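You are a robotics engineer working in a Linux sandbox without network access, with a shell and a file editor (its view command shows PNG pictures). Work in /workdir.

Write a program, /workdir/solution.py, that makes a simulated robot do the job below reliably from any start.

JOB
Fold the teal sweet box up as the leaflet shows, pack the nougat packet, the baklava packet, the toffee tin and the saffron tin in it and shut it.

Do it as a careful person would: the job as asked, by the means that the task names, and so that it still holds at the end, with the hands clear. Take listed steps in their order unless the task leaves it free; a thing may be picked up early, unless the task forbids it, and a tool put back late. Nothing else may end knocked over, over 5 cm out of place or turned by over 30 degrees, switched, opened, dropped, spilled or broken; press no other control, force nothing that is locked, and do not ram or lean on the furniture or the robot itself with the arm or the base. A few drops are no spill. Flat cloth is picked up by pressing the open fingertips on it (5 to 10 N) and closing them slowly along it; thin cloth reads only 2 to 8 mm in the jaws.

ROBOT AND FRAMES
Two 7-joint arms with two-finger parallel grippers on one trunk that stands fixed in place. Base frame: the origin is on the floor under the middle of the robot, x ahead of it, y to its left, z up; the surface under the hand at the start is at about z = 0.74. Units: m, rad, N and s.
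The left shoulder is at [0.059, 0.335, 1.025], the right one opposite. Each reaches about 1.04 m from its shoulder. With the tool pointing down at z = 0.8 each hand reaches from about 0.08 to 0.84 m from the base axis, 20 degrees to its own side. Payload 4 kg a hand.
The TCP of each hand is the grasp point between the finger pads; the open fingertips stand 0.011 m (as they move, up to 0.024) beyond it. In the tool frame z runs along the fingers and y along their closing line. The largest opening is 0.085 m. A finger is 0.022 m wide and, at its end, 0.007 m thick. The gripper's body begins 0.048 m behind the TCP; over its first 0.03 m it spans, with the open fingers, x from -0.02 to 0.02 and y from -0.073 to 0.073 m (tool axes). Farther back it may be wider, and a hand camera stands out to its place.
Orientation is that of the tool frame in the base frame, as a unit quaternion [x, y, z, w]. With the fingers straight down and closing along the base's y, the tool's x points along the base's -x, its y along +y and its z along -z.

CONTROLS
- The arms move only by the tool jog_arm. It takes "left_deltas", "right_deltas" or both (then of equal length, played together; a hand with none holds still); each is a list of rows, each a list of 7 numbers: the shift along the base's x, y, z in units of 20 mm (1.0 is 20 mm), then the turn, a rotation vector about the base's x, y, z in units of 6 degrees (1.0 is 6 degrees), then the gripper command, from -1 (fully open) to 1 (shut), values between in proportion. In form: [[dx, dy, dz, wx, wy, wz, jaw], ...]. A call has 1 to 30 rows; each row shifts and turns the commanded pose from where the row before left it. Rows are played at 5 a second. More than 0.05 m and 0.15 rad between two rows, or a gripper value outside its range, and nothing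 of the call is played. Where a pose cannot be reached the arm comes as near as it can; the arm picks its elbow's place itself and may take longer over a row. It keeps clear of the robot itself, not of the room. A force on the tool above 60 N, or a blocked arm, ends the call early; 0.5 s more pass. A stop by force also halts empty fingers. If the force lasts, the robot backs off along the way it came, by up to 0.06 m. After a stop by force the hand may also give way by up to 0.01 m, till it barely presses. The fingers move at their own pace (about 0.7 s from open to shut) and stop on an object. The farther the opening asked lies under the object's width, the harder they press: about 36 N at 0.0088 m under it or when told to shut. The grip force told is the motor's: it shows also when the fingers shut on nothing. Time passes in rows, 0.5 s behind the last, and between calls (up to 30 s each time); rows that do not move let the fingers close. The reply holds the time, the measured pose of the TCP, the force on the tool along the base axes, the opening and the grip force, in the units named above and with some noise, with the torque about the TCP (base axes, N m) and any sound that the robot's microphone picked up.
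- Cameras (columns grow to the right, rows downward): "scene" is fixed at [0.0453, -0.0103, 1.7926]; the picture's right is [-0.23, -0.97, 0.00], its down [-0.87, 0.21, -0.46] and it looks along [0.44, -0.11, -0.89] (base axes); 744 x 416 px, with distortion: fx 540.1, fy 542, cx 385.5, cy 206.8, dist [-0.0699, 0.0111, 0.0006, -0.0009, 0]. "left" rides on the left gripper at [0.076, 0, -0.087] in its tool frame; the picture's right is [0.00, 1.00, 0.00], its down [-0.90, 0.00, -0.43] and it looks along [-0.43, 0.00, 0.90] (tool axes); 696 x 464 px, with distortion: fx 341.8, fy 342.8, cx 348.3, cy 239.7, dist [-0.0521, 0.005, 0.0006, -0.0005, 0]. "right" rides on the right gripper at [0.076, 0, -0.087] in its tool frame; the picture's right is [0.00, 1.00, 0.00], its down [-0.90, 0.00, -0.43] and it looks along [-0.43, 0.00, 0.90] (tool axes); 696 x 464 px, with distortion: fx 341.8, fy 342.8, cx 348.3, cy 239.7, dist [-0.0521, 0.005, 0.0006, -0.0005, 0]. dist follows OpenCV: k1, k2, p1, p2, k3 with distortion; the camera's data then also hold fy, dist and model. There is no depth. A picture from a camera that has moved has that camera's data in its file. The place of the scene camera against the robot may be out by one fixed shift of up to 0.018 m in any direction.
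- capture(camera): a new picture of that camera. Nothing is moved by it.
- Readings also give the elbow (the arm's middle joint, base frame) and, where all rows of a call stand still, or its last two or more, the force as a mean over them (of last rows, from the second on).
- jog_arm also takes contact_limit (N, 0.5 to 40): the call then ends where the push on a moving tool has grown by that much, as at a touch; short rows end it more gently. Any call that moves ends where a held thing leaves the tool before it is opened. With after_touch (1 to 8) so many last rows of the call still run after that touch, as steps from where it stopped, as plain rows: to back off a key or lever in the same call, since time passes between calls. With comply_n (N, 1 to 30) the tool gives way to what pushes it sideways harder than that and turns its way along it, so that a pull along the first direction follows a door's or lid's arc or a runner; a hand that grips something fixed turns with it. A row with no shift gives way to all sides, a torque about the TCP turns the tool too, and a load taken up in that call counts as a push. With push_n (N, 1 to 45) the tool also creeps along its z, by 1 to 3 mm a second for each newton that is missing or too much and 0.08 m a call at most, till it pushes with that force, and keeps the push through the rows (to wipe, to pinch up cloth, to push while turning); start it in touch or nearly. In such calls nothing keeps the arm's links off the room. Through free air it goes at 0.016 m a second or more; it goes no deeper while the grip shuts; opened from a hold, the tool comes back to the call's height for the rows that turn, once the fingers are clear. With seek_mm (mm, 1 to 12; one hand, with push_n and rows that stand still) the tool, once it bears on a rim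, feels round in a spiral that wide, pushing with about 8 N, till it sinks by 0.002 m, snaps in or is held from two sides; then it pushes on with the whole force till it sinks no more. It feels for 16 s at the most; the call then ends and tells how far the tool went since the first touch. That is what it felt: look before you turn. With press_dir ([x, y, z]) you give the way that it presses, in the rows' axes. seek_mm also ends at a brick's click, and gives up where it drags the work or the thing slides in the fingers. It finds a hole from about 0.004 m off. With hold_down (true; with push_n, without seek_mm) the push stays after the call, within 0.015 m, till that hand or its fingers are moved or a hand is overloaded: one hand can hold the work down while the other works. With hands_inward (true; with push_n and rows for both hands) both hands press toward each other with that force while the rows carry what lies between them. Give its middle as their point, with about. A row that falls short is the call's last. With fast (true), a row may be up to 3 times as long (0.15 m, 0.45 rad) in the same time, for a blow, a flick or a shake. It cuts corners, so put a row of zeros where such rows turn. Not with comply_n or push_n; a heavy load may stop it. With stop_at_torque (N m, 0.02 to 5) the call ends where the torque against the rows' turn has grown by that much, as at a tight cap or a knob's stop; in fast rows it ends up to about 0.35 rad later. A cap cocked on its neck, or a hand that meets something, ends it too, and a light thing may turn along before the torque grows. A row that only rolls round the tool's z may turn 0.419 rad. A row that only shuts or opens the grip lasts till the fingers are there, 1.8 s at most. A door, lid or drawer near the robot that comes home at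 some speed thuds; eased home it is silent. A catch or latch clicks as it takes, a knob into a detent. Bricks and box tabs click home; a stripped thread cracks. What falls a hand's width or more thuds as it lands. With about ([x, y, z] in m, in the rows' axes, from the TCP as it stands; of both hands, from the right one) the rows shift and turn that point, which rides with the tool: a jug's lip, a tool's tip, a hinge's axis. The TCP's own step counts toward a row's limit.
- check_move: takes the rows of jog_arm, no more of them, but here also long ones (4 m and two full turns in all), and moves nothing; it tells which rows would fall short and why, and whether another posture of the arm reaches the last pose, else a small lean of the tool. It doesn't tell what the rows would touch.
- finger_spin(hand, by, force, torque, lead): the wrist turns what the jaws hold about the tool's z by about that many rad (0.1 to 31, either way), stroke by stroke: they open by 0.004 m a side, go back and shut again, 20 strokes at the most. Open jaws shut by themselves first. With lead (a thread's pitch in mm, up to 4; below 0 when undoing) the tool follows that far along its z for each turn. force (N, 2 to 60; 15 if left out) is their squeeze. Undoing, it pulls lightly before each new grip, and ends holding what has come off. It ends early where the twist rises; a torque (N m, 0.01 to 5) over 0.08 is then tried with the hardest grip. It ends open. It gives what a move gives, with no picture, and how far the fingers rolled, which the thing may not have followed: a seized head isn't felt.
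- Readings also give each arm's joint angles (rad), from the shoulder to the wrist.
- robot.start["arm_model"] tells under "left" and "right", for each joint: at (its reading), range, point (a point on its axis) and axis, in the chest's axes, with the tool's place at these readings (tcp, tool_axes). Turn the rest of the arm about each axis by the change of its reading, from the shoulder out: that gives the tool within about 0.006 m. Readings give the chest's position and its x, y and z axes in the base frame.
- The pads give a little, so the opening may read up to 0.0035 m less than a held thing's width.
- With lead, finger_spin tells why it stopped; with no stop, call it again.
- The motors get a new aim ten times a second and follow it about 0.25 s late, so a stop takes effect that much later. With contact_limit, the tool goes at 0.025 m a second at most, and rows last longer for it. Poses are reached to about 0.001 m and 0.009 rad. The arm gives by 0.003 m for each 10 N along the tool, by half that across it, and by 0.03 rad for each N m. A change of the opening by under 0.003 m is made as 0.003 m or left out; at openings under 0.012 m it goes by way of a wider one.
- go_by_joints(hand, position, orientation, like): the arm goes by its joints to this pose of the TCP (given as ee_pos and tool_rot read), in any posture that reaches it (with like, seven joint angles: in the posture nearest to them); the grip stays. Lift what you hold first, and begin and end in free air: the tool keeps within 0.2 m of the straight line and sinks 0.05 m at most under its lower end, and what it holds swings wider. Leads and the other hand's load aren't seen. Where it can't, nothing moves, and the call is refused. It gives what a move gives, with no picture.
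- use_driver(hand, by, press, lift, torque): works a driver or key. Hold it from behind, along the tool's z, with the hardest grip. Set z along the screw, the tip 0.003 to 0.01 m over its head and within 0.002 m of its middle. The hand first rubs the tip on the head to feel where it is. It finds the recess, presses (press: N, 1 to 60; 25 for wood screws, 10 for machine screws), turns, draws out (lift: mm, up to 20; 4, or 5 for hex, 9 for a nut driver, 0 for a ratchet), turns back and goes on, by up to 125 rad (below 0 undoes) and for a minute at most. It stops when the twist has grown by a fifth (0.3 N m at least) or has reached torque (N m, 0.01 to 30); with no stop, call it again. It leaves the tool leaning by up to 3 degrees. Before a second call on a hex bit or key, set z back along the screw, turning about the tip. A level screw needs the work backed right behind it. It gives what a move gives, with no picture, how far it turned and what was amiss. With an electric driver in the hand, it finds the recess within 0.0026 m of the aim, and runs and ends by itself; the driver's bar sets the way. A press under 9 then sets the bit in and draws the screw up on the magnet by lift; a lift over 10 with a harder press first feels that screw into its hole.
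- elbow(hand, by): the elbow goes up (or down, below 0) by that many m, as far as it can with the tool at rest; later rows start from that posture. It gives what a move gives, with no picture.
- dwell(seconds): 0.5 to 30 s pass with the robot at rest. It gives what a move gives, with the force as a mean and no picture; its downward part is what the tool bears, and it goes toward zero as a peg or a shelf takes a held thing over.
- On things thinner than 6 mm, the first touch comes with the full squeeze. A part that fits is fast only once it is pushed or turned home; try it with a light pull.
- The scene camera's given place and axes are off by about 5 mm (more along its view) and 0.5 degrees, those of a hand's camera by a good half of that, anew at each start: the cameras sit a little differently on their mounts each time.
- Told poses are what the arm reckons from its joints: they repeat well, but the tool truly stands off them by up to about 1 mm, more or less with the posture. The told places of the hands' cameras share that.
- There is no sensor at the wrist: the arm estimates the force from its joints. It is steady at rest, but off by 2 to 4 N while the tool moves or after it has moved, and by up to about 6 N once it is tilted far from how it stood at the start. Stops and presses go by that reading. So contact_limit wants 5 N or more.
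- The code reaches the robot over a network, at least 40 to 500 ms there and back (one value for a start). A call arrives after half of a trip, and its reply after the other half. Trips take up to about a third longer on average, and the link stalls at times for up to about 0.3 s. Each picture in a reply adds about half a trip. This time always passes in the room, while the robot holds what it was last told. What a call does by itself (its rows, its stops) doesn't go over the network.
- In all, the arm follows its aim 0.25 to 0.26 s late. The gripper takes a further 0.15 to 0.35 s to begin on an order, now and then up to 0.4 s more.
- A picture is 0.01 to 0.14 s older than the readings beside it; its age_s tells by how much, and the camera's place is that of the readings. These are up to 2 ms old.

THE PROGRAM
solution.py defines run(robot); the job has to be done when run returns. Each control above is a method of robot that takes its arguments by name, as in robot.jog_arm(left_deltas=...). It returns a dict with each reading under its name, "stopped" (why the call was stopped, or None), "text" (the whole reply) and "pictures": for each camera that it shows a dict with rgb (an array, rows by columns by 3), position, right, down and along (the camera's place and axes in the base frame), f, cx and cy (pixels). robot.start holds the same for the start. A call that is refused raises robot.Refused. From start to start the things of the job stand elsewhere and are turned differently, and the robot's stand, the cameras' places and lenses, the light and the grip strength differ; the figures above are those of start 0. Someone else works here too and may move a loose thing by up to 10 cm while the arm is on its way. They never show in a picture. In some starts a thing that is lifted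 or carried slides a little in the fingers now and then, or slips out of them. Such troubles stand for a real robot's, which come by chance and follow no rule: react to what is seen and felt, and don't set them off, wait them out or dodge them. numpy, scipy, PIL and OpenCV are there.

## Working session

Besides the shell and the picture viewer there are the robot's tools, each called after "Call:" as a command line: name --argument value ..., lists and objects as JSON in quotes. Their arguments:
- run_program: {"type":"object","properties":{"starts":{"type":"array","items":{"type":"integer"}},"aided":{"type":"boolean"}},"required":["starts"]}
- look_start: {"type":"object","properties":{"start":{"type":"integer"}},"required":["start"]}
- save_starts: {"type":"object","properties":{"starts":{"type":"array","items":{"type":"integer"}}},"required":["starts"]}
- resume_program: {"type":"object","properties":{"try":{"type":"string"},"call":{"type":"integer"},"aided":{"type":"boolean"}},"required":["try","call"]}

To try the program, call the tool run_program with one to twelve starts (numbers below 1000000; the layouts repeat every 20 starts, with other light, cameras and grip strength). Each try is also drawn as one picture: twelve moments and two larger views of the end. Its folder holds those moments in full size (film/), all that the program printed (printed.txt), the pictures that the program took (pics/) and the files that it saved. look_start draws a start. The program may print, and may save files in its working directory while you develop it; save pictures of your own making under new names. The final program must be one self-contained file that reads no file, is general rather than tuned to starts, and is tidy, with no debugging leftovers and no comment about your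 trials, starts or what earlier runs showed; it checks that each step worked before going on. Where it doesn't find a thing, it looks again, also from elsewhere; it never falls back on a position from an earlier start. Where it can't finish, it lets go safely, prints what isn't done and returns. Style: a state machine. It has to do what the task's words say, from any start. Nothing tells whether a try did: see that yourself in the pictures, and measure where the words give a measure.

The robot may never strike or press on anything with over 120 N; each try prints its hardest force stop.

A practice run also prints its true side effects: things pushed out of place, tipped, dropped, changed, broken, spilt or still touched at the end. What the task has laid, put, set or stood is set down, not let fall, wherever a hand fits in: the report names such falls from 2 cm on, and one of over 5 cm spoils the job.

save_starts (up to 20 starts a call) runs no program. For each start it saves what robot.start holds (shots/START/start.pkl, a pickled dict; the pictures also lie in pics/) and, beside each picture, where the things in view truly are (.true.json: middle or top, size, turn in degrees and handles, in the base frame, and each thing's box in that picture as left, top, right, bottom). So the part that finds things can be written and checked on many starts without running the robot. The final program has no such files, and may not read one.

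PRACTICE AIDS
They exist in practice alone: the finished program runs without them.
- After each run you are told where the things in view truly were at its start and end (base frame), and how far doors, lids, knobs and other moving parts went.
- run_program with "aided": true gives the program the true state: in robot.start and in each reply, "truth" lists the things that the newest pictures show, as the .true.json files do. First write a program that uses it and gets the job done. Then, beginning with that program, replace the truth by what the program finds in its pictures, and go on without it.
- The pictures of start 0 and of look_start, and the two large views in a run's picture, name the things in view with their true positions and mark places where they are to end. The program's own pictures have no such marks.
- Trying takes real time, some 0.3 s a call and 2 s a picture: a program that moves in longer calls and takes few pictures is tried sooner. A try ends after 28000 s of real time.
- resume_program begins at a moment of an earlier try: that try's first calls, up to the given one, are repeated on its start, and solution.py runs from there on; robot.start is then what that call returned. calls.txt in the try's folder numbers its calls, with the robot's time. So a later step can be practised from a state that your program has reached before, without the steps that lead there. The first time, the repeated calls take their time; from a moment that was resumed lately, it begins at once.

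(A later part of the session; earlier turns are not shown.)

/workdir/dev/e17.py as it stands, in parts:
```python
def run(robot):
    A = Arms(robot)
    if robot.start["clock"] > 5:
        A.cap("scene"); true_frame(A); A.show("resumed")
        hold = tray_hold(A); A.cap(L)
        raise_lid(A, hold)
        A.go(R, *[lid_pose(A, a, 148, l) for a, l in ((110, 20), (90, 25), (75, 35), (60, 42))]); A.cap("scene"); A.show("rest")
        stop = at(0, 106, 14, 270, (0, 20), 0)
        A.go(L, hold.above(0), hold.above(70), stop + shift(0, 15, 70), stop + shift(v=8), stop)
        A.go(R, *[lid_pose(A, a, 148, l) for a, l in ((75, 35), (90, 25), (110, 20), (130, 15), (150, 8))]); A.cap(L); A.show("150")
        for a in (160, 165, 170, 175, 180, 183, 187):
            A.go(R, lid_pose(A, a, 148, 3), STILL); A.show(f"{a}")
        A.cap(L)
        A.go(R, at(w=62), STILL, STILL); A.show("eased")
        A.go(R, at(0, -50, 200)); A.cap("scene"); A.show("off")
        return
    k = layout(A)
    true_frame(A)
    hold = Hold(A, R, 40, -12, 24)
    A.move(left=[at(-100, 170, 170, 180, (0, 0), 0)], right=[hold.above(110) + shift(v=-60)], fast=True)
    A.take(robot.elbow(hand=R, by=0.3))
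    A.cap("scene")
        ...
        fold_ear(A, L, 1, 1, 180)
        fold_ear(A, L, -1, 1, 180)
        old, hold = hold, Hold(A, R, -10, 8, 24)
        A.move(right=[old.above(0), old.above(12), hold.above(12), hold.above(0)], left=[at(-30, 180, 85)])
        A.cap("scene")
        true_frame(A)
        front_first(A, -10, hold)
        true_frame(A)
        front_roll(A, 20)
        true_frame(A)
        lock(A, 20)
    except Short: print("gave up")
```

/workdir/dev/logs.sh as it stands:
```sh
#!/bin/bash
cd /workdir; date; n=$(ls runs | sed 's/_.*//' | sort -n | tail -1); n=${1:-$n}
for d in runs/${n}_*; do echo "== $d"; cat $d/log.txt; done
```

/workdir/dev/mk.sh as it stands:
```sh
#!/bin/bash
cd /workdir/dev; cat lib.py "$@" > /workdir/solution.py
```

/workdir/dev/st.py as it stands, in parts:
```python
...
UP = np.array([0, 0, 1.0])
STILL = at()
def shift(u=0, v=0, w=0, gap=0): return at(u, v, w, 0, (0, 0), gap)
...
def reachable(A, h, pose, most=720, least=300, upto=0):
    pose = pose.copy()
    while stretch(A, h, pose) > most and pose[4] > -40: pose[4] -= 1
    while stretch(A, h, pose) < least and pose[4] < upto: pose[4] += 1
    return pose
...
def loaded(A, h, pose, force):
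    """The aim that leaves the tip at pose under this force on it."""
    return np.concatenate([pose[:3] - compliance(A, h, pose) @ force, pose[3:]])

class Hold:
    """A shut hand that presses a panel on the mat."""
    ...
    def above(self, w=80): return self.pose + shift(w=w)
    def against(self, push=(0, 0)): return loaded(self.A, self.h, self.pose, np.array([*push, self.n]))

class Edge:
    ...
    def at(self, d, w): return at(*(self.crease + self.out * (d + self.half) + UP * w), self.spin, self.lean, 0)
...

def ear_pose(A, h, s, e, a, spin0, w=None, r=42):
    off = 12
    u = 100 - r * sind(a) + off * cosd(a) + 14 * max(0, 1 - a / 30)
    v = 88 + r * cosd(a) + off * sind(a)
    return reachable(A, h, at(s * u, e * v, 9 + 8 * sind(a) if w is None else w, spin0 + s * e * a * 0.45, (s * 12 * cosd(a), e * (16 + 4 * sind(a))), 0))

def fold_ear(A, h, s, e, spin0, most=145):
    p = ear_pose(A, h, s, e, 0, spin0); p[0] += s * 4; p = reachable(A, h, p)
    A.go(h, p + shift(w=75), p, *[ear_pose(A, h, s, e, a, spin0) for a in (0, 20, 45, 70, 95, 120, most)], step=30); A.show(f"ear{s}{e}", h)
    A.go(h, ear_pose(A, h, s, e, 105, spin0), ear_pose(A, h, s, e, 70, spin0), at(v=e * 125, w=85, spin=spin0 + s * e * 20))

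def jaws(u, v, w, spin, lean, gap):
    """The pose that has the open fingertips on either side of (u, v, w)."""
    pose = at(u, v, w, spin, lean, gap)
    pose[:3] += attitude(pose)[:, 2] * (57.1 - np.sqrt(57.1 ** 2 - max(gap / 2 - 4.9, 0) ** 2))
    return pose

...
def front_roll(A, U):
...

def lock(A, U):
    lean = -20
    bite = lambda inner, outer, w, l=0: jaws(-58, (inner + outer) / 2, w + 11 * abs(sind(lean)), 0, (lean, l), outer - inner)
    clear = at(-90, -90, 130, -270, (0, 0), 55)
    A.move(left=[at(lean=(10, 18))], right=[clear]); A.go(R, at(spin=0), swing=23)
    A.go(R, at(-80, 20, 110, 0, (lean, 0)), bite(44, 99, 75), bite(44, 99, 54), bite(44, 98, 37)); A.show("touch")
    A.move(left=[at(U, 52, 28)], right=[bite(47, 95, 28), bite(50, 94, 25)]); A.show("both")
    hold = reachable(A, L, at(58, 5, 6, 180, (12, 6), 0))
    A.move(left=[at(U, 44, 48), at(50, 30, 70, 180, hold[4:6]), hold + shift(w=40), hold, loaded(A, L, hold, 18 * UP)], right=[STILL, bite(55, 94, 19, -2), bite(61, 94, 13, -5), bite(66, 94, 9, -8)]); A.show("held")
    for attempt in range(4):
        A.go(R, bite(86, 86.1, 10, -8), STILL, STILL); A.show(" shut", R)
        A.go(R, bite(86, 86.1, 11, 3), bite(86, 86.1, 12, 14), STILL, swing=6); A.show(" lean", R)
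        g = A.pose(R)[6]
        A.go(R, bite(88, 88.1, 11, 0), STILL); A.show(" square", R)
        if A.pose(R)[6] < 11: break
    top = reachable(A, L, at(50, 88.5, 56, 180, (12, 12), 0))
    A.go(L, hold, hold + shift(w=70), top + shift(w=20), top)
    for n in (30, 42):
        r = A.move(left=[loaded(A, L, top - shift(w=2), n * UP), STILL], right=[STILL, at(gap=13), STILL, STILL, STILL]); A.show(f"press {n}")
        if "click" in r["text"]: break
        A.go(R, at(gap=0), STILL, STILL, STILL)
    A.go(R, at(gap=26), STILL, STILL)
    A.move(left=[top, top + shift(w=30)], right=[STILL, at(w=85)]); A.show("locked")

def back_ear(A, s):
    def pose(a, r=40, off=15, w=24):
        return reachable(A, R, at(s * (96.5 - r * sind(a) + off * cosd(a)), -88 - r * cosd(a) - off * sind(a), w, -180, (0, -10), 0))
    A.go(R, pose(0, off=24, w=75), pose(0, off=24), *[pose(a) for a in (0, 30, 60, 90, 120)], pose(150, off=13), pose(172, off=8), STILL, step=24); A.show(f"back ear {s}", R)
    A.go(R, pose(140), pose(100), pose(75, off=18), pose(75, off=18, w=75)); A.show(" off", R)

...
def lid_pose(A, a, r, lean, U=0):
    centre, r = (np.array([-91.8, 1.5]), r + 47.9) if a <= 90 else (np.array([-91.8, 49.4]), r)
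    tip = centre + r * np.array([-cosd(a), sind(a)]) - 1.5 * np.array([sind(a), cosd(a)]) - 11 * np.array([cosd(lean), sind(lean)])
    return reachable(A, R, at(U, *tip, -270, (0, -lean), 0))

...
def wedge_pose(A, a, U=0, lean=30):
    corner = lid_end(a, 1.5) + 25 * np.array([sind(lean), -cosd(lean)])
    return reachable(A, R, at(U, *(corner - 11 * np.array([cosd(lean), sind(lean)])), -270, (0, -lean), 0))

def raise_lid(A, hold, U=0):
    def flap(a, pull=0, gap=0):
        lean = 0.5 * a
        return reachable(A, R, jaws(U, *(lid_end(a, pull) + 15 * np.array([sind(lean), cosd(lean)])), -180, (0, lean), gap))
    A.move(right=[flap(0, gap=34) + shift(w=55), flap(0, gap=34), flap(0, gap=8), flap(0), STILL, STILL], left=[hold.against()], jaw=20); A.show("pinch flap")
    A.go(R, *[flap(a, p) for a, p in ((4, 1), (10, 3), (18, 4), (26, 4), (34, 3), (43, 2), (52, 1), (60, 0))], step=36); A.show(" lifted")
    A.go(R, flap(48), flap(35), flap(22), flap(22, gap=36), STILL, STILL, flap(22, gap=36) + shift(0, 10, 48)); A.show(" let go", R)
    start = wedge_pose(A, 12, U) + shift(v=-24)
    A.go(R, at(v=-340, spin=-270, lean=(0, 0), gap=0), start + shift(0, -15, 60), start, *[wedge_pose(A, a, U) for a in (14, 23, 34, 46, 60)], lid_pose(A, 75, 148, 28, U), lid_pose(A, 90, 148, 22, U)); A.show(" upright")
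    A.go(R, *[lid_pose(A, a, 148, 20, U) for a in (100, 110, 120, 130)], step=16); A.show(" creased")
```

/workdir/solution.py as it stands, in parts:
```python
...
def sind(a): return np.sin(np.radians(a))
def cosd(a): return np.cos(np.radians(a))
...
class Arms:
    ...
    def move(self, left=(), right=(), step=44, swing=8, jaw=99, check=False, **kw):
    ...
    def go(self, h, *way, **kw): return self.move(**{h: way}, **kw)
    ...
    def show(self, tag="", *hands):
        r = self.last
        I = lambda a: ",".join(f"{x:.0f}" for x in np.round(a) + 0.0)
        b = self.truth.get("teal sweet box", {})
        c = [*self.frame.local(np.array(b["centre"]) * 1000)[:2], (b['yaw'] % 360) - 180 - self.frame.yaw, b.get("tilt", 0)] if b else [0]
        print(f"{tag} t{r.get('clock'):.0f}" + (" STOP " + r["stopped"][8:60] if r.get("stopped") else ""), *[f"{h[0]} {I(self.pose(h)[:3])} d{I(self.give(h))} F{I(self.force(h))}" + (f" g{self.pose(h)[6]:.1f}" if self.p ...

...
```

Call:
resume_program --try "021_start2" --call 91 --aided true

```text
start 2: the program ran to its end; ended at 251 s after 23 calls; force stops 0; side effects: sweet box flap is still touched; picture: runs/024_start2/film.png
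truly, at the start (base frame, m): teal sweet box middle [0.506, 0.046, 0.745], turned -179.0 degrees; nougat packet middle [0.618, 0.392, 0.752], turned 2.0 degrees; teal sweet box inside top [0.506, 0.045, 0.747], turned -179.0 degrees; baklava packet middle [0.38, -0.351, 0.754], turned 83.0 degrees; toffee tin middle [0.375, 0.328, 0.753], turned -130.0 degrees; saffron tin middle [0.642, -0.374, 0.753], turned 72.0 degrees; teal sweet box wall top middle [0.503, 0.19, 0.745], turned to -0.0 degrees (shut 90.0, open 0.0); teal sweet box inner wall middle [0.503, 0.217, 0.745], turned to 0.0 degrees (shut 90.0, open 0.0); teal sweet box front wall middle [0.504, 0.162, 0.745], turned to -0.0 degrees (shut 90.0, open 0.0); teal sweet box lid middle [0.511, -0.18, 0.745], turned to 0.0 degrees (shut 90.0, open 0.0); teal sweet box left front ear middle [0.624, 0.166, 0.745], turned to -0.0 degrees (shut 90.0, open 0.0); teal sweet box right front ear middle [0.383, 0.161, 0.745], turned to -0.0 degrees (shut 90.0, open 0.0); teal sweet box lid flap middle [0.513, -0.286, 0.745], turned to 0.0 degrees (shut 90.0, open 0.0); teal sweet box right lid wing middle [0.4, -0.185, 0.745], turned to 0.0 degrees (shut 90.0, open 0.0); teal sweet box left lid wing middle [0.621, -0.181, 0.745], turned to 0.0 degrees (shut 90.0, open 0.0); teal sweet box back wall middle [0.508, -0.069, 0.745], turned to -0.0 degrees (shut 90.0, open 0.0)
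truly, at the end (base frame, m): teal sweet box middle [0.513, 0.042, 0.745], turned -179.0 degrees; nougat packet middle [0.618, 0.393, 0.752], turned 1.0 degrees; teal sweet box inside top [0.513, 0.04, 0.747], turned -179.0 degrees; baklava packet middle [0.38, -0.351, 0.754], turned 83.0 degrees; toffee tin middle [0.376, 0.328, 0.753], turned -130.0 degrees; saffron tin middle [0.642, -0.373, 0.753], turned 72.0 degrees; teal sweet box front wall middle [0.512, 0.134, 0.77], turned to 89.4 degrees (shut 90.0, open 0.0); teal sweet box lid flap middle [0.514, 0.013, 0.941], turned to 71.3 degrees (shut 90.0, open 0.0); teal sweet box wall top middle [0.512, 0.13, 0.794], turned to 88.2 degrees (shut 90.0, open 0.0); teal sweet box inner wall middle [0.512, 0.126, 0.77], turned to 90.9 degrees (shut 90.0, open 0.0); teal sweet box lid middle [0.515, -0.042, 0.864], turned to 59.4 degrees (shut 90.0, open 0.0); teal sweet box right lid wing middle [0.423, -0.025, 0.859], turned to 91.5 degrees (shut 90.0, open 0.0); teal sweet box left lid wing middle [0.606, -0.023, 0.859], turned to 89.9 degrees (shut 90.0, open 0.0); teal sweet box left side middle [0.61, 0.043, 0.77], turned to 89.1 degrees (shut 90.0, open 0.0); teal sweet box right side middle [0.417, 0.041, 0.77], turned to 89.1 degrees (shut 90.0, open 0.0); grey work mat middle [0.507, -0.013, 0.742], turned -89.0 degrees
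truly, parts that move: teal sweet box wall top turns from 90 (shut) to 0 (open) degrees: -0 at the start, -0 to 88.5 on the way, 88.2 at the end; teal sweet box inner wall turns from 90 (shut) to 0 (open) degrees: 0 at the start, 0 to 90.9 on the way, 90.9 at the end; teal sweet box front wall turns from 90 (shut) to 0 (open) degrees: -0 at the start, -0 to 90.6 on the way, 89.4 at the end; teal sweet box lid turns from 90 (shut) to 0 (open) degrees: 0 at the start, -0.8 to 87 on the way, 59.4 at the end; teal sweet box left front ear turns from 90 (shut) to 0 (open) degrees: -0 at the start, -0 to -0 on the way, -0 at the end; teal sweet box right front ear turns from 90 (shut) to 0 (open) degrees: -0 at the start, -0 to -0 on the way, -0 at the end; teal sweet box lid flap turns from 90 (shut) to 0 (open) degrees: 0 at the start, 0 to 91.8 on the way, 71.3 at the end; teal sweet box right lid wing turns from 90 (shut) to 0 (open) degrees: 0 at the start, 0 to 91.5 on the way, 91.5 at the end
```

```bash
cd /workdir/dev; ./logs.sh
```

```text
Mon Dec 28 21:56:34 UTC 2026
== runs/024_start2
resumed t205 l 1,40,7 d0,0,0 F0,0,0 r -3,-336,70 d0,0,0 F0,1,-2 iw=91 fw=89 wt=88 lf=92 ls=89 rs=89 rlw=92 llw=90 lbe=90 rbe=90 
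pinch flap t212 l 0,40,6 d8,-5,17 F3,-3,28 r -1,-313,17 d-1,0,0 F-1,-2,-2 g3.2 lf=90 
 lifted t214 l 0,40,6 d7,-5,17 F3,-4,28 r -1,-195,206 d-1,0,0 F2,0,-5 g3.2 lf=58 l=10 
 let go t218 r 0,-283,145 d0,1,-1 F0,-1,0 g36.0 lf=79 l=-1 
 upright t225 l 0,40,6 d7,-5,17 F4,-3,28 r 0,-104,194 d0,0,0 F0,-1,-1 l=10 bw=82 
 creased t228 l 0,40,6 d7,-5,17 F3,-3,28 r 0,-9,160 d0,-1,0 F1,-1,0 l=39 bw=90 
rest t231 l 0,40,6 d7,-5,17 F3,-2,28 r 0,-200,163 d0,-1,0 F-2,1,0 l=18 
150 t236 l 1,105,13 d1,-1,-1 F0,0,0 r 1,25,124 d1,0,0 F0,-1,-1 l=59 box-2,2,-1,0
160 t239 l 1,105,13 d1,-1,-1 F1,0,0 r 0,35,102 d0,-1,1 F-1,-1,1 l=69 box-2,2,-1,0
165 t240 l 1,105,13 d1,-1,-1 F0,0,-1 r 0,40,89 d0,0,1 F-1,-1,2 l=74 box-2,2,-1,0
170 t241 l 1,105,14 d1,-1,0 F0,0,0 r 0,42,77 d0,0,1 F-2,-2,2 lf=73 l=79 box-2,2,-1,0
175 t242 l 1,108,13 d1,2,-1 F0,4,0 r 1,44,68 d1,-1,5 F-2,-3,7 lf=63 l=82 box-1,2,-1,0
180 t244 l 1,112,11 d1,6,-3 F0,9,0 r 1,44,62 d1,-1,12 F-5,-8,18 lf=54 l=84 box-1,2,-1,0
183 t245 l 1,115,11 d1,9,-3 F0,12,0 r 1,44,60 d1,-1,18 F-6,-9,28 lf=49 box-1,2,-1,0
187 t246 l 1,118,12 d1,12,-2 F-2,17,-1 r 1,43,58 d1,-1,26 F-9,-10,39 lf=40 l=87 box-1,2,-1,0
eased t248 l 0,106,13 d0,0,-1 F0,2,-1 r 1,42,63 d1,-3,1 F-1,-3,2 fw=89 lf=51 l=85 box0,-6,0,0
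off t251 l 0,105,13 d0,-1,-1 F0,0,0 r 0,-51,200 d0,-1,0 F1,-1,0 lf=71 l=59 bw=55 box-1,-6,0,0
```

Call:
run_program --starts '[4,5,9,8]' --aided true

```text
start 4: the program ran to its end; ended at 120 s after 47 calls; force stops 0; side effects: sweet box is still touched; sweet box front is still touched; sweet box inner is still touched; picture: runs/025_start4/film.png
truly, at the start (base frame, m): teal sweet box middle [0.447, 0.043, 0.745], turned 180.0 degrees; nougat packet middle [0.382, 0.391, 0.753], turned -159.0 degrees; teal sweet box inside top [0.447, 0.042, 0.747], turned 180.0 degrees; baklava packet middle [0.491, -0.435, 0.752], turned 58.0 degrees; toffee tin middle [0.503, 0.393, 0.752], turned -148.0 degrees; saffron tin middle [0.401, -0.362, 0.753], turned 63.0 degrees; teal sweet box lid middle [0.446, -0.183, 0.745], turned to 0.0 degrees (shut 90.0, open 0.0); teal sweet box left lid wing middle [0.557, -0.187, 0.745], turned to 0.0 degrees (shut 90.0, open 0.0); teal sweet box lid flap middle [0.446, -0.289, 0.745], turned to 0.0 degrees (shut 90.0, open 0.0); teal sweet box wall top middle [0.448, 0.186, 0.745], turned to -0.0 degrees (shut 90.0, open 0.0); teal sweet box inner wall middle [0.448, 0.213, 0.745], turned to 0.0 degrees (shut 90.0, open 0.0); teal sweet box front wall middle [0.448, 0.159, 0.745], turned to -0.0 degrees (shut 90.0, open 0.0); teal sweet box right front ear middle [0.327, 0.161, 0.745], turned to -0.0 degrees (shut 90.0, open 0.0); teal sweet box back wall middle [0.447, -0.073, 0.745], turned to -0.0 degrees (shut 90.0, open 0.0); teal sweet box right lid wing middle [0.335, -0.186, 0.745], turned to 0.0 degrees (shut 90.0, open 0.0); teal sweet box left back ear middle [0.567, -0.073, 0.745],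 turned to 0.0 degrees (shut 90.0, open 0.0)
truly, at the end (base frame, m): teal sweet box middle [0.452, 0.043, 0.745], turned 178.0 degrees; nougat packet middle [0.382, 0.391, 0.753], turned -159.0 degrees; teal sweet box inside top [0.452, 0.041, 0.747], turned 178.0 degrees; baklava packet middle [0.491, -0.436, 0.752], turned 58.0 degrees; toffee tin middle [0.503, 0.393, 0.752], turned -147.0 degrees; saffron tin middle [0.401, -0.362, 0.753], turned 63.0 degrees; teal sweet box right front ear middle [0.386, 0.133, 0.771], turned to 89.9 degrees (shut 90.0, open 0.0); teal sweet box left side middle [0.549, 0.04, 0.77], turned to 87.6 degrees (shut 90.0, open 0.0); teal sweet box inner wall middle [0.454, 0.127, 0.774], turned to 121.1 degrees (shut 90.0, open 0.0); teal sweet box wall top middle [0.455, 0.131, 0.795], turned to 55.1 degrees (shut 90.0, open 0.0); teal sweet box front wall middle [0.455, 0.134, 0.77], turned to 90.5 degrees (shut 90.0, open 0.0); teal sweet box left front ear middle [0.523, 0.129, 0.771], turned to 89.9 degrees (shut 90.0, open 0.0); teal sweet box right side middle [0.354, 0.046, 0.77], turned to 87.6 degrees (shut 90.0, open 0.0); grey work mat middle [0.447, -0.017, 0.742], turned -90.0 degrees; teal sweet box left back ear middle [0.546, -0.075, 0.769], turned to 0.1 degrees (shut 90.0, open 0.0); teal sweet box back wall middle [0.448, -0.073, 0.746], turned to 0.0 degrees (shut 90.0, open 0.0)
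truly, parts that move: teal sweet box lid turns from 90 (shut) to 0 (open) degrees: 0 at the start, 0 to 0 on the way, 0 at the end; teal sweet box left lid wing turns from 90 (shut) to 0 (open) degrees: 0 at the start, 0 to 0 on the way, 0 at the end; teal sweet box lid flap turns from 90 (shut) to 0 (open) degrees: 0 at the start, 0 to 0 on the way, 0 at the end; teal sweet box wall top turns from 90 (shut) to 0 (open) degrees: -0 at the start, -0 to 55.1 on the way, 55.1 at the end; teal sweet box inner wall turns from 90 (shut) to 0 (open) degrees: 0 at the start, 0 to 121.2 on the way, 121.1 at the end; teal sweet box front wall turns from 90 (shut) to 0 (open) degrees: -0 at the start, -0 to 91.5 on the way, 90.5 at the end; teal sweet box right front ear turns from 90 (shut) to 0 (open) degrees: -0 at the start, -0 to 139.5 on the way, 89.9 at the end; teal sweet box back wall turns from 90 (shut) to 0 (open) degrees: -0 at the start, -0 to 0.1 on the way, 0 at the end

start 5: the program ran to its end; ended at 107 s after 43 calls; force stops 0; side effects: sweet box inner is still touched; picture: runs/025_start5/film.png
truly, at the start (base frame, m): teal sweet box middle [0.649, 0.129, 0.745], turned 177.0 degrees; nougat packet middle [0.604, 0.545, 0.75], turned 36.0 degrees; teal sweet box inside top [0.649, 0.128, 0.747], turned 177.0 degrees; baklava packet middle [0.61, -0.377, 0.75], turned 9.0 degrees; toffee tin middle [0.731, 0.431, 0.753], turned 42.0 degrees; saffron tin middle [0.658, -0.282, 0.753], turned -64.0 degrees; teal sweet box right front ear middle [0.534, 0.252, 0.745], turned to -0.0 degrees (shut 90.0, open 0.0); teal sweet box right side middle [0.528, 0.135, 0.745], turned to 0.0 degrees (shut 90.0, open 0.0); teal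 sweet box front wall middle [0.654, 0.245, 0.745], turned to -0.0 degrees (shut 90.0, open 0.0); teal sweet box wall top middle [0.655, 0.272, 0.745], turned to -0.0 degrees (shut 90.0, open 0.0); teal sweet box inner wall middle [0.656, 0.299, 0.745], turned to 0.0 degrees (shut 90.0, open 0.0); teal sweet box right lid wing middle [0.528, -0.095, 0.745], turned to 0.0 degrees (shut 90.0, open 0.0); teal sweet box right back ear middle [0.523, 0.019, 0.745], turned to 0.0 degrees (shut 90.0, open 0.0); grey work mat middle [0.646, 0.07, 0.742], turned -93.0 degrees; teal sweet box lid flap middle [0.634, -0.203, 0.745], turned to 0.0 degrees (shut 90.0, open 0.0); teal sweet box lid middle [0.639, -0.097, 0.745], turned to 0.0 degrees (shut 90.0, open 0.0)
truly, at the end (base frame, m): teal sweet box middle [0.651, 0.129, 0.745], turned 177.0 degrees; nougat packet middle [0.604, 0.545, 0.75], turned 36.0 degrees; teal sweet box inside top [0.651, 0.128, 0.747], turned 177.0 degrees; baklava packet middle [0.61, -0.377, 0.75], turned 9.0 degrees; toffee tin middle [0.731, 0.431, 0.753], turned 42.0 degrees; saffron tin middle [0.658, -0.282, 0.753], turned -64.0 degrees; teal sweet box inner wall middle [0.654, 0.192, 0.784], turned to 15.2 degrees (shut 90.0, open 0.0); teal sweet box wall top middle [0.655, 0.217, 0.793], turned to 95.9 degrees (shut 90.0, open 0.0); teal sweet box front wall middle [0.655, 0.221, 0.77], turned to 89.9 degrees (shut 90.0, open 0.0); teal sweet box left front ear middle [0.723, 0.214, 0.77], turned to 89.6 degrees (shut 90.0, open 0.0); teal sweet box left side middle [0.748, 0.125, 0.77], turned to 89.9 degrees (shut 90.0, open 0.0); teal sweet box right front ear middle [0.588, 0.221, 0.77], turned to 89.6 degrees (shut 90.0, open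 0.0); teal sweet box right side middle [0.555, 0.134, 0.77], turned to 89.9 degrees (shut 90.0, open 0.0); grey work mat middle [0.646, 0.07, 0.742], turned -93.0 degrees; teal sweet box right back ear middle [0.549, 0.019, 0.769], turned to 0.0 degrees (shut 90.0, open 0.0); teal sweet box back wall middle [0.645, 0.014, 0.745], turned to 0.0 degrees (shut 90.0, open 0.0)
truly, parts that move: teal sweet box right front ear turns from 90 (shut) to 0 (open) degrees: -0 at the start, -0 to 139.3 on the way, 89.6 at the end; teal sweet box right side turns from 90 (shut) to 0 (open) degrees: 0 at the start, 0 to 132.4 on the way, 89.9 at the end; teal sweet box front wall turns from 90 (shut) to 0 (open) degrees: -0 at the start, -0 to 90.6 on the way, 89.9 at the end; teal sweet box wall top turns from 90 (shut) to 0 (open) degrees: -0 at the start, -0 to 109.2 on the way, 95.9 at the end; teal sweet box inner wall turns from 90 (shut) to 0 (open) degrees: 0 at the start, -0.5 to 17.7 on the way, 15.2 at the end; teal sweet box right lid wing turns from 90 (shut) to 0 (open) degrees: 0 at the start, 0 to 0 on the way, 0 at the end; teal sweet box right back ear turns from 90 (shut) to 0 (open) degrees: 0 at the start, 0 to 0 on the way, 0 at the end; teal sweet box lid flap turns from 90 (shut) to 0 (open) degrees: 0 at the start, 0 to 0 on the way, 0 at the end

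start 9: the program ran to its end; ended at 143 s after 55 calls; force stops 0; side effects: none; picture: runs/025_start9/film.png
truly, at the start (base frame, m): teal sweet box middle [0.493, 0.194, 0.745], turned -177.0 degrees; nougat packet middle [0.433, 0.478, 0.754], turned -38.0 degrees; teal sweet box inside top [0.494, 0.192, 0.747], turned -177.0 degrees; baklava packet middle [0.39, -0.247, 0.754], turned -143.0 degrees; toffee tin middle [0.608, 0.481, 0.753], turned 85.0 degrees; saffron tin middle [0.585, -0.336, 0.749], turned -106.0 degrees; teal sweet box right lid wing middle [0.394, -0.041, 0.745], turned to 0.0 degrees (shut 90.0, open 0.0); teal sweet box right back ear middle [0.379, 0.073, 0.745], turned to 0.0 degrees (shut 90.0, open 0.0); teal sweet box lid middle [0.504, -0.032, 0.745], turned to 0.0 degrees (shut 90.0, open 0.0); teal sweet box inner wall middle [0.485, 0.363, 0.745], turned to 0.0 degrees (shut 90.0, open 0.0); teal sweet box wall top middle [0.487, 0.337, 0.745], turned to -0.0 degrees (shut 90.0, open 0.0); teal sweet box back wall middle [0.499, 0.078, 0.745], turned to -0.0 degrees (shut 90.0, open 0.0); teal sweet box front wall middle [0.488, 0.309, 0.745], turned to -0.0 degrees (shut 90.0, open 0.0); teal sweet box lid flap middle [0.509, -0.138, 0.745], turned to 0.0 degrees (shut 90.0, open 0.0); teal sweet box right front ear middle [0.367, 0.305, 0.745], turned to -0.0 degrees (shut 90.0, open 0.0); grey work mat middle [0.496, 0.134, 0.742], turned -87.0 degrees
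truly, at the end (base frame, m): teal sweet box middle [0.492, 0.2, 0.746], turned 179.0 degrees; nougat packet middle [0.433, 0.478, 0.754], turned -38.0 degrees; teal sweet box inside top [0.492, 0.198, 0.747], turned 179.0 degrees; baklava packet middle [0.391, -0.246, 0.754], turned -143.0 degrees; toffee tin middle [0.608, 0.481, 0.753], turned 85.0 degrees; teal sweet box left front ear middle [0.575, 0.296, 0.779], turned to 71.8 degrees (shut 90.0, open 0.0); teal sweet box right front ear middle [0.41, 0.306, 0.777], turned to 54.6 degrees (shut 90.0, open 0.0); teal sweet box inner wall middle [0.495, 0.343, 0.792], turned to 42.1 degrees (shut 90.0, open 0.0); teal sweet box wall top middle [0.494, 0.338, 0.766], turned to 19.3 degrees (shut 90.0, open 0.0); teal sweet box front wall middle [0.494, 0.314, 0.755], turned to 22.6 degrees (shut 90.0, open 0.0); teal sweet box right side middle [0.386, 0.202, 0.768], turned to 67.1 degrees (shut 90.0, open 0.0); teal sweet box left side middle [0.598, 0.198, 0.767], turned to 65.4 degrees (shut 90.0, open 0.0); grey work mat middle [0.497, 0.134, 0.742], turned -87.0 degrees; teal sweet box right back ear middle [0.384, 0.087, 0.768], turned to 0.0 degrees (shut 90.0, open 0.0); teal sweet box left back ear middle [0.596, 0.083, 0.767], turned to 0.1 degrees (shut 90.0, open 0.0); teal sweet box back wall middle [0.49, 0.084, 0.746], turned to -0.0 degrees (shut 90.0, open 0.0)
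truly, parts that move: teal sweet box right lid wing turns from 90 (shut) to 0 (open) degrees: 0 at the start, 0 to 0 on the way, 0 at the end; teal sweet box right back ear turns from 90 (shut) to 0 (open) degrees: 0 at the start, 0 to 0 on the way, 0 at the end; teal sweet box lid turns from 90 (shut) to 0 (open) degrees: 0 at the start, 0 to 0 on the way, 0 at the end; teal sweet box inner wall turns from 90 (shut) to 0 (open) degrees: 0 at the start, 0 to 93 on the way, 42.1 at the end; teal sweet box wall top turns from 90 (shut) to 0 (open) degrees: -0 at the start, -0 to 43.9 on the way, 19.3 at the end; teal sweet box back wall turns from 90 (shut) to 0 (open) degrees: -0 at the start, -1.5 to 0.2 on the way, -0 at the end; teal sweet box front wall turns from 90 (shut) to 0 (open) degrees: -0 at the start, -0 to 69.2 on the way, 22.6 at the end; teal sweet box lid flap turns from 90 (shut) to 0 (open) degrees: 0 at the start, 0 to 0 on the way, 0 at the end

start 8: the program ran to its end; ended at 95 s after 40 calls; force stops 0; side effects: sweet box inner is still touched; picture: runs/025_start8/film.png
truly, at the start (base frame, m): teal sweet box middle [0.565, -0.034, 0.745], turned -180.0 degrees; nougat packet middle [0.458, 0.372, 0.75], turned -128.0 degrees; teal sweet box inside top [0.565, -0.035, 0.747], turned -180.0 degrees; baklava packet middle [0.681, -0.492, 0.753], turned -10.0 degrees; toffee tin middle [0.676, 0.264, 0.753], turned -12.0 degrees; saffron tin middle [0.577, -0.496, 0.752], turned 167.0 degrees; teal sweet box lid middle [0.566, -0.26, 0.745], turned to 0.0 degrees (shut 90.0, open 0.0); teal sweet box right lid wing middle [0.455, -0.264, 0.745], turned to 0.0 degrees (shut 90.0, open 0.0); teal sweet box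 lid flap middle [0.566, -0.366, 0.745], turned to 0.0 degrees (shut 90.0, open 0.0); teal sweet box back wall middle [0.565, -0.15, 0.745], turned to -0.0 degrees (shut 90.0, open 0.0); teal sweet box right back ear middle [0.445, -0.149, 0.745], turned to 0.0 degrees (shut 90.0, open 0.0); teal sweet box left lid wing middle [0.676, -0.263, 0.745], turned to 0.0 degrees (shut 90.0, open 0.0); teal sweet box right front ear middle [0.444, 0.083, 0.745], turned to -0.0 degrees (shut 90.0, open 0.0); grey work mat middle [0.565, -0.093, 0.742], turned -90.0 degrees; teal sweet box inner wall middle [0.564, 0.136, 0.745], turned to 0.0 degrees (shut 90.0, open 0.0); teal sweet box wall top middle [0.564, 0.109, 0.745], turned to -0.0 degrees (shut 90.0, open 0.0)
truly, at the end (base frame, m): teal sweet box middle [0.568, -0.035, 0.745], turned 179.0 degrees; nougat packet middle [0.458, 0.372, 0.75], turned -128.0 degrees; teal sweet box inside top [0.568, -0.036, 0.747], turned 179.0 degrees; baklava packet middle [0.681, -0.493, 0.753], turned -9.0 degrees; toffee tin middle [0.676, 0.264, 0.753], turned -12.0 degrees; saffron tin middle [0.577, -0.497, 0.752], turned 167.0 degrees; teal sweet box inner wall middle [0.569, 0.03, 0.785], turned to 27.6 degrees (shut 90.0, open 0.0); teal sweet box wall top middle [0.569, 0.055, 0.794], turned to 86.7 degrees (shut 90.0, open 0.0); teal sweet box front wall middle [0.57, 0.058, 0.77], turned to 87.8 degrees (shut 90.0, open 0.0); teal sweet box left front ear middle [0.637, 0.053, 0.77], turned to 89.4 degrees (shut 90.0, open 0.0); teal sweet box right front ear middle [0.502, 0.055, 0.77], turned to 89.4 degrees (shut 90.0, open 0.0); teal sweet box right side middle [0.471, -0.033, 0.77], turned to 88.8 degrees (shut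 90.0, open 0.0); teal sweet box left side middle [0.665, -0.036, 0.77], turned to 88.8 degrees (shut 90.0, open 0.0); grey work mat middle [0.565, -0.094, 0.742], turned -90.0 degrees; teal sweet box back wall middle [0.567, -0.15, 0.745], turned to 0.0 degrees (shut 90.0, open 0.0); teal sweet box right back ear middle [0.47, -0.148, 0.769], turned to 0.0 degrees (shut 90.0, open 0.0)
truly, parts that move: teal sweet box lid turns from 90 (shut) to 0 (open) degrees: 0 at the start, 0 to 0 on the way, 0 at the end; teal sweet box right lid wing turns from 90 (shut) to 0 (open) degrees: 0 at the start, 0 to 0 on the way, 0 at the end; teal sweet box lid flap turns from 90 (shut) to 0 (open) degrees: 0 at the start, 0 to 0 on the way, 0 at the end; teal sweet box back wall turns from 90 (shut) to 0 (open) degrees: -0 at the start, -0 to 0.1 on the way, 0 at the end; teal sweet box right back ear turns from 90 (shut) to 0 (open) degrees: 0 at the start, 0 to 0 on the way, 0 at the end; teal sweet box left lid wing turns from 90 (shut) to 0 (open) degrees: 0 at the start, 0 to 0 on the way, 0 at the end; teal sweet box right front ear turns from 90 (shut) to 0 (open) degrees: -0 at the start, -0 to 138.4 on the way, 89.4 at the end; teal sweet box inner wall turns from 90 (shut) to 0 (open) degrees: 0 at the start, 0 to 34.5 on the way, 27.6 at the end
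```

```bash
cd /workdir/dev; ./logs.sh | grep -v "^side\|^ear\|^ over.*[rl]s=1" | cut -c1-230
```

```text
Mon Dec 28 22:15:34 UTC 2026
== runs/025_start4
front z0 -0.9 give 5.1 t62 l -10,177,41 d1,5,0 F-3,9,4 r -11,7,6 d5,3,17 F0,-2,28 wt=37 iw=18 rfe=74 
 out t64 l -9,205,6 d1,-1,-1 F-2,0,1 wt=16 iw=3 
 over t67 l -9,126,24 d1,2,0 F-2,5,4 wt=42 iw=95 lfe=74 
 fork t70 l -9,148,18 d1,0,-1 F-2,-1,2 g44.3 wt=19 iw=47 lfe=71 
 pinch t73 l -10,151,18 d0,3,-1 F-4,4,2 g2.7 iw=42 fw=3 
 pull t75 l -10,105,68 d0,2,0 F0,4,-2 g2.7 r -11,6,6 d5,3,17 F0,-1,27 wt=12 iw=12 fw=72 rfe=80 lfe=80 
 let go t77 l -10,134,96 d0,-1,0 F-1,0,-1 g26.0 wt=19 iw=37 fw=34 rfe=74 lfe=71 
 rest t79 l -9,167,34 d1,-1,0 F-2,1,2  
pinch -1 -20.0 t85 l 20,166,31 d0,0,-1 F-3,1,2 r -94,-20,20 d4,2,7 F1,-2,9 g2.7 fw=24 rfe=82 rs=89 box4,0,0,0
 raise t87 l 21,89,62 d1,1,0 F-3,3,3 r -94,-20,20 d4,2,7 F0,-2,9 g2.7 wt=22 iw=44 fw=82 rfe=89 lfe=96 box4,0,0,0
 hook t89 l 22,57,63 d2,4,4 F-2,10,11 r -94,-20,20 d4,2,7 F0,-2,8 g3.2 wt=29 iw=47 fw=92 rfe=113 ls=68 lfe=119 box4,0,0,0
near free t91 l 22,55,62 d2,2,3 F0,6,8 iw=49 rfe=110 box4,-1,0,0
pinch 1 -20.0 t96 l 21,53,59 d1,0,0 F-3,1,3 r 97,-56,18 d0,-1,0 F3,-3,-2 g3.2 iw=60 rfe=93 ls=90 rs=79 lfe=90 box1,-2,-1,0
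 down t98 l 23,50,47 d3,1,7 F-3,4,17 r 97,-56,18 d0,-1,0 F3,-4,-2 g3.2 wt=21 iw=85 lfe=92 box1,-2,-1,0
far free t101 l 23,49,42 d3,0,2 F-1,0,7 wt=31 ls=86 rs=82 lfe=90 box1,-2,-1,0
touch t113 l 20,51,40 d2,0,0 F-1,1,5 r -55,70,36 d1,-1,-1 F-1,0,0 g55.6 wt=34 iw=87 fw=88 rfe=89 ls=83 
both t114 l 22,50,32 d2,-2,4 F-4,-2,12 r -56,72,26 d1,0,0 F-1,0,3 g42.4 wt=32 iw=99 
   NOTE the left forearm leant on something, up to 22 N
held t116 l 59,5,4 d5,-2,8 F1,-1,16 r -57,79,22 d1,-1,10 F-5,-7,18 g34.4 wt=37 iw=110 
 shut t118 r -56,84,17 d2,-2,4 F-1,-5,8 g25.6 wt=46 iw=116 
   NOTE right hand out of reach, approached as far as the arm can: row 4 (row 4: the arm would meet the other arm; short by 0.002 m and 0.087 rad)
SHORT t120 l 59,5,4 d5,-2,8 F1,0,16 r -57,87,17 d0,0,0 F-2,-5,2 g11.5 wt=55 iw=121 ls=88 rs=88 
[0.806, 1.014, 0.705, 1.375, -0.812, 1.218, 0.126] [1.23, 0.866, 0.159, 1.504, 0.347, 0.742, 1.724]
gave up
== runs/025_start5
front z0 -0.8 give 7.0 t63 l -12,178,42 d0,7,2 F3,9,5 r -11,9,7 d8,5,23 F0,-3,22 rfe=70 rs=64 fw=2 wt=36 iw=16 
 out t65 l -11,206,8 d-1,0,1 F0,0,1 fw=0 wt=17 iw=1 
 over t67 l -10,126,26 d0,2,2 F-2,6,3 rfe=74 wt=109 iw=18 
 fork t70 l -10,148,19 d0,-1,1 F-1,2,1 g43.9 rfe=70 wt=54 iw=7 
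 pinch t72 l -11,149,19 d-1,1,0 F1,4,2 g2.9  
 pull t74 l -11,105,67 d-1,2,-1 F2,4,-3 g2.9 r -11,8,7 d8,6,23 F-1,-2,23 rfe=79 rs=62 fw=70 wt=26 iw=0 lfe=79 
 let go t78 l -10,135,96 d0,1,0 F0,0,1 g26.0 rfe=70 fw=33 wt=49 iw=5 lfe=73 
 rest t80 l -10,168,34 d0,0,0 F0,-1,3  
pinch -1 -20.0 t85 l 19,166,32 d-1,0,0 F-1,1,1 r -97,-19,21 d2,3,10 F-3,0,11 g2.9 rfe=83 rs=89 fw=27 
 raise t87 l 20,88,64 d0,0,2 F1,3,2 r -97,-19,21 d2,3,10 F-2,0,10 g2.9 rfe=88 fw=72 wt=63 iw=7 lfe=94 
 hook t89 l 20,56,62 d0,3,3 F-1,5,4 r -97,-19,21 d2,3,10 F-2,0,10 g2.9 rfe=90 fw=91 wt=66 ls=68 lfe=128 
near free t91 l 20,56,61 d0,3,2 F-1,4,4  
pinch 1 -34.0 t96 l 20,54,60 d0,1,1 F0,2,1 r 97,-55,19 d1,0,1 F3,-1,-1 g2.9 wt=70 ls=90 lfe=90 box0,-2,0,0
 down t97 l 20,49,42 d0,0,2 F-1,0,4 r 97,-55,19 d1,0,1 F3,-1,0 g2.9 rs=90 wt=93 iw=15 box0,-2,0,0
far free t99 l 20,49,41 d0,0,1 F0,0,4  box0,-2,0,0
   NOTE right hand out of reach, approached as far as the arm can: row 4 (row 4: the arm would meet the other arm; short by 0.032 m and 0.0 rad)
SHORT t107 l 19,51,41 d-1,0,1 F0,1,3 r -79,21,109 d0,0,0 F-1,-1,-1 g55.1 wt=96 
[0.171, 1.131, 0.29, 0.803, -0.572, 1.449, 0.169] [0.595, 1.059, -0.796, 0.974, 1.051, 1.262, 1.744]
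gave up
== runs/025_start8
front z0 -0.9 give 7.3 t52 l -10,179,40 d1,7,0 F1,8,3 r -10,7,6 d8,2,18 F1,1,24 rfe=70 iw=16 wt=36 
 out t55 l -10,207,8 d0,1,1 F0,0,1 iw=1 wt=16 
 over t57 l -9,126,26 d1,2,2 F1,4,3 rfe=74 iw=34 wt=95 lfe=74 
 fork t60 l -10,149,19 d0,0,0 F1,0,0 g44.8 rfe=70 iw=16 wt=46 lfe=70 
 pinch t62 l -10,150,20 d0,1,0 F0,2,-1 g2.9 iw=14 
 pull t64 l -10,107,67 d0,4,-1 F2,5,-4 g3.2 r -10,7,6 d8,3,19 F1,2,26 rfe=78 iw=4 wt=22 fw=70 lfe=78 
 let go t67 l -10,135,98 d0,0,1 F2,2,0 g25.9 rfe=70 iw=13 wt=43 fw=32 lfe=70 
 rest t68 l -9,168,35 d1,0,1 F0,1,0  
pinch -1 -20.0 t73 l 20,166,33 d0,0,1 F2,1,0 r -93,-20,20 d6,1,8 F1,2,12 g3.5 rfe=76 rs=87 fw=23 box5,-1,0,0
 raise t75 l 20,89,63 d0,1,1 F0,3,1 r -93,-20,20 d6,1,7 F2,1,10 g3.2 rfe=88 iw=16 wt=54 fw=74 lfe=94 box5,-1,0,0
 hook t77 l 21,56,62 d1,3,3 F0,4,5 r -93,-20,19 d6,1,7 F2,1,9 g3.2 rfe=90 iw=18 wt=57 ls=67 fw=91 lfe=126 box5,-1,0,0
near free t79 l 21,54,62 d1,1,3 F0,3,4  box4,-2,0,0
pinch 1 -20.0 t83 l 20,54,60 d0,1,1 F-1,0,1 r 98,-56,19 d1,-1,1 F2,1,2 g3.2 wt=63 ls=90 fw=88 lfe=90 box2,-3,-1,0
 down t84 l 21,50,41 d1,1,1 F0,0,3 r 98,-56,19 d1,-1,1 F2,1,3 g3.2 rfe=93 iw=27 wt=84 rs=89 fw=90 box2,-3,-1,0
far free t86 l 21,50,41 d1,1,1 F0,0,3  box2,-3,-1,0
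   NOTE right hand out of reach, approached as far as the arm can: row 5 (row 5: the arm would meet the other arm; short by 0.022 m and 0.0 rad)
SHORT t95 l 18,53,41 d0,1,1 F1,-1,1 r -64,54,86 d0,0,0 F0,1,0 g54.7 rfe=89 wt=87 fw=88 
[0.627, 1.045, 0.642, 1.138, -0.923, 1.34, 0.119] [0.447, 0.745, -0.599, 1.656, 0.96, 0.848, 1.587]
gave up
== runs/025_start9
front z0 -0.7 give 5.5 t66 l -10,177,42 d1,5,2 F1,8,4 r -12,7,7 d5,5,23 F-1,-1,28 iw=16 wt=38 rfe=71 rs=65 
 out t69 l -9,206,6 d1,0,-1 F1,0,-1 iw=2 wt=16 
 over t72 l -8,126,25 d2,2,1 F2,4,4 iw=93 wt=44 fw=2 rfe=74 
 fork t75 l -8,150,19 d2,1,0 F0,0,-1 g44.4 iw=46 wt=20 rfe=71 
 pinch t79 l -9,152,19 d1,3,0 F-1,0,-1 g2.8 iw=41 fw=3 
 pull t81 l -8,107,68 d2,4,1 F3,4,-1 g2.8 r -12,7,7 d5,6,24 F-1,0,28 iw=13 wt=13 fw=69 rfe=79 rs=63 lfe=78 
 let go t84 l -10,136,97 d0,2,1 F1,-1,0 g25.9 iw=38 wt=19 fw=32 rfe=71 lfe=74 
 rest t86 l -8,170,35 d2,2,1 F0,1,0  
pinch -1 -20.0 t91 l 21,168,32 d1,2,0 F0,-1,-1 r -96,-20,20 d2,2,9 F-1,1,12 g2.8 fw=12 rfe=74 rs=89 
 raise t94 l 21,90,62 d1,2,0 F1,0,-1 r -96,-20,20 d2,2,9 F-1,0,14 g2.8 iw=42 fw=14 
 hook t96 l 22,55,59 d2,2,0 F0,-1,-2 r -96,-20,20 d2,2,9 F0,0,13 g2.8  
near free t98 l 22,55,59 d2,2,0 F1,-1,-1 fw=24 rfe=71 rs=67 box5,-1,0,0
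pinch 1 -20.0 t103 l 22,55,59 d2,2,0 F1,-1,-2 r 95,-54,20 d-1,1,2 F0,2,5 g2.8 fw=12 ls=89 box-2,-1,0,0
 down t104 l 21,50,40 d1,1,0 F0,0,-1 r 95,-54,20 d-1,1,2 F0,2,5 g2.8  box-2,-2,0,0
far free t107 l 21,50,40 d1,1,0 F0,0,-1 fw=23 ls=66 box-6,-2,0,0
touch t118 l 27,53,40 d1,2,0 F0,0,-1 r -58,70,35 d-1,-1,-2 F0,1,1 g54.9 rfe=57 
both t120 l 21,53,28 d1,1,0 F0,0,0 r -58,71,26 d-1,-1,0 F-1,1,0 g43.7  
held t122 l 58,8,4 d4,2,8 F0,1,16 r -59,80,13 d-1,0,1 F1,1,3 g28.0 rfe=54 
 shut t124 r -58,86,17 d0,0,3 F1,2,3 rfe=62 
 lean t126 r -59,86,20 d-1,0,4 F0,1,6 fw=17 rfe=43 rs=74 
 square t128 r -60,89,16 d-2,1,1 F1,3,4 fw=23 rfe=51 rs=69 
press 30 t133 l 43,90,37 d1,1,0 F1,-1,0 r -59,87,15 d-1,-1,0 F0,2,2 g12.9 rfe=46 rs=71 lfe=72 
press 42 t138 l 41,91,31 d1,1,0 F1,1,-1 r -59,87,15 d-1,-1,0 F0,0,2 g12.9  
locked t143 l 51,89,85 d1,1,-1 F-1,0,-1 r -59,87,85 d-1,-1,0 F0,1,0 g25.9 rfe=55 rs=67 box-4,4,-2,0
```

```bash
cd /workdir/dev
python3 - <<'E'
s=open('st.py').read()
a=s.index('def lock'); b=s.index('def back_ear(')
s=s[:a]+'''def lock(A, U):
    lean = reachable(A, L, at(55, 75, 15, 180, (12, 0)))[4]
    bite = lambda inner, outer, w, l=0: jaws(55, (inner + outer) / 2, w + 11 * abs(sind(lean)), 180, (lean, l), outer - inner)
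    finger = lambda v, w, l=-20: reachable(A, R, at(-52, v, w, -270, (-10, l), 0))
    A.move(left=[at(lean=(max(lean, 4), 22))], right=[at(0, -70, 100, gap=0), finger(10, 85), finger(46, 62), finger(47, 38)]); A.show("take over")
    A.go(L, at(U, 50, 52), at(50, 72, 80, 180, (lean, 8)), bite(44, 99, 75), STILL, STILL, bite(44, 99, 54), bite(44, 98, 40)); A.show("touch")
    A.move(right=[finger(48, 30), finger(50, 22), finger(54, 15)], left=[bite(44, 97, 36), bite(47, 95, 28), bite(52, 94, 22)]); A.show("both")
    hold = Hold(A, R, -38, 5, 24); hold.n = 20
    A.move(right=[finger(35, 16), hold.above(8), hold.above(0), hold.against()], left=[STILL, bite(56, 94, 17, -2), bite(61, 94, 13, -5), bite(66, 94, 9, -7)]); A.show("held")
    for attempt in range(4):
        A.go(L, bite(86, 86.1, 10, -7), STILL, STILL); A.show(" shut", L)
        A.go(L, bite(86, 86.1, 11, 4), bite(86, 86.1, 12, 15), STILL, swing=6); A.show(" lean", L)
        A.go(L, bite(88, 88.1, 11, 0), STILL); A.show(" square", L)
        if A.pose(L)[6] < 11: break
    top = finger(86, 58, -12)
    A.go(R, hold.above(0), hold.above(60), top + shift(w=14), top)
    for n in (30, 42):
        r = A.move(right=[loaded(A, R, top - shift(w=4), n * UP), STILL], left=[STILL, at(gap=13), STILL, STILL, STILL]); A.show(f"press {n}")
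        if "click" in r["text"]: break
        A.go(L, at(gap=0), STILL, STILL, STILL)
    A.go(L, at(gap=26), STILL, STILL)
    A.move(right=[top, top + shift(w=30)], left=[STILL, at(w=85)]); A.show("locked")

'''+s[b:]
s=s.replace('''def ear_pose(A, h, s, e, a, spin0, w=None, r=42):
    off = 12
''','''def ear_pose(A, h, s, e, a, spin0, w=None, r=42):
    off = np.interp(a, (140, 172), (12, 0))
''').replace('for a in (0, 20, 45, 70, 95, 120, most)], step=30)','for a in (0, 20, 45, 70, 95, 120, 145, 160, 172)], STILL, step=30)')
s=s.replace('A.go(h, ear_pose(A, h, s, e, 105, spin0), ear_pose(A, h, s, e, 70, spin0), at(v=e * 125','A.go(h, ear_pose(A, h, s, e, 140, spin0), ear_pose(A, h, s, e, 110, spin0), ear_pose(A, h, s, e, 80, spin0), at(v=e * 120')
a=s.index('def raise_lid')
s=s[:a]+'''def raise_lid(A, hold, U=0):
    def wing(a, pull=0, gap=0, height=16):
        v, w = np.array([-91.8, 1.5]) + (165 + pull) * np.array([-cosd(a), sind(a)]) + height * np.array([sind(a), cosd(a)])
        return reachable(A, R, jaws(-91.5, v, w, -270, (0, 0.8 * a - 20), gap))
    A.move(right=[wing(0, gap=30, height=70), wing(0, gap=30), wing(0, gap=8), wing(0), STILL, STILL], left=[hold.against()], jaw=20); A.show("pinch wing")
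    A.go(R, *[wing(a, p) for a, p in ((4, 1), (10, 3), (18, 4), (26, 4), (34, 3), (45, 2), (56, 1))], step=36); A.show(" lifted")
    A.go(R, wing(44), wing(32), wing(20), wing(20, gap=24), STILL, STILL, wing(20, gap=24, height=62)); A.show(" let go", R)
    start = wedge_pose(A, 12, U) + shift(v=-24)
    A.go(R, at(U, -330, 140, gap=0), start + shift(0, -15, 60), start, *[wedge_pose(A, a, U) for a in (14, 23, 34, 46, 60)], lid_pose(A, 75, 148, 28, U), lid_pose(A, 90, 148, 22, U)); A.show(" upright")
    A.go(R, *[lid_pose(A, a, 148, 20, U) for a in (100, 110, 120, 130)], step=16); A.show(" creased")
'''
open('st.py','w').write(s)
s=open('e17.py').read()
s=s.replace('''        for a in (160, 165, 170, 175, 180, 183, 187):
            A.go(R, lid_pose(A, a, 148, 3), STILL); A.show(f"{a}")
''','''        for a, back in ((157, 6), (162, 10), (166, 10), (170, 10), (174, 4), (178, 0), (181, -3), (184, -3), (188, -3)):
            A.go(R, lid_pose(A, a, 148, 3) - shift(v=back), STILL); A.show(f"{a}")
''').replace('A.go(R, at(w=62), STILL, STILL); A.show("eased")','A.go(R, at(w=54), STILL, STILL); A.show("eased"); A.go(R, at(w=65), STILL, STILL); A.show("eased")').replace('front_roll(A, 20)','front_roll(A, 35)').replace('lock(A, 20)','lock(A, 35)')
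open('e17.py','w').write(s)
E
./mk.sh st.py e17.py; python3 fake.py 5;  sed -i 's/robot.start\["clock"\] > 5/True/' ../solution.py; python3 fake.py 2; ./mk.sh st.py e17.py
```

```text
5 ok 104.5 48
2 ok 43.7 21
```

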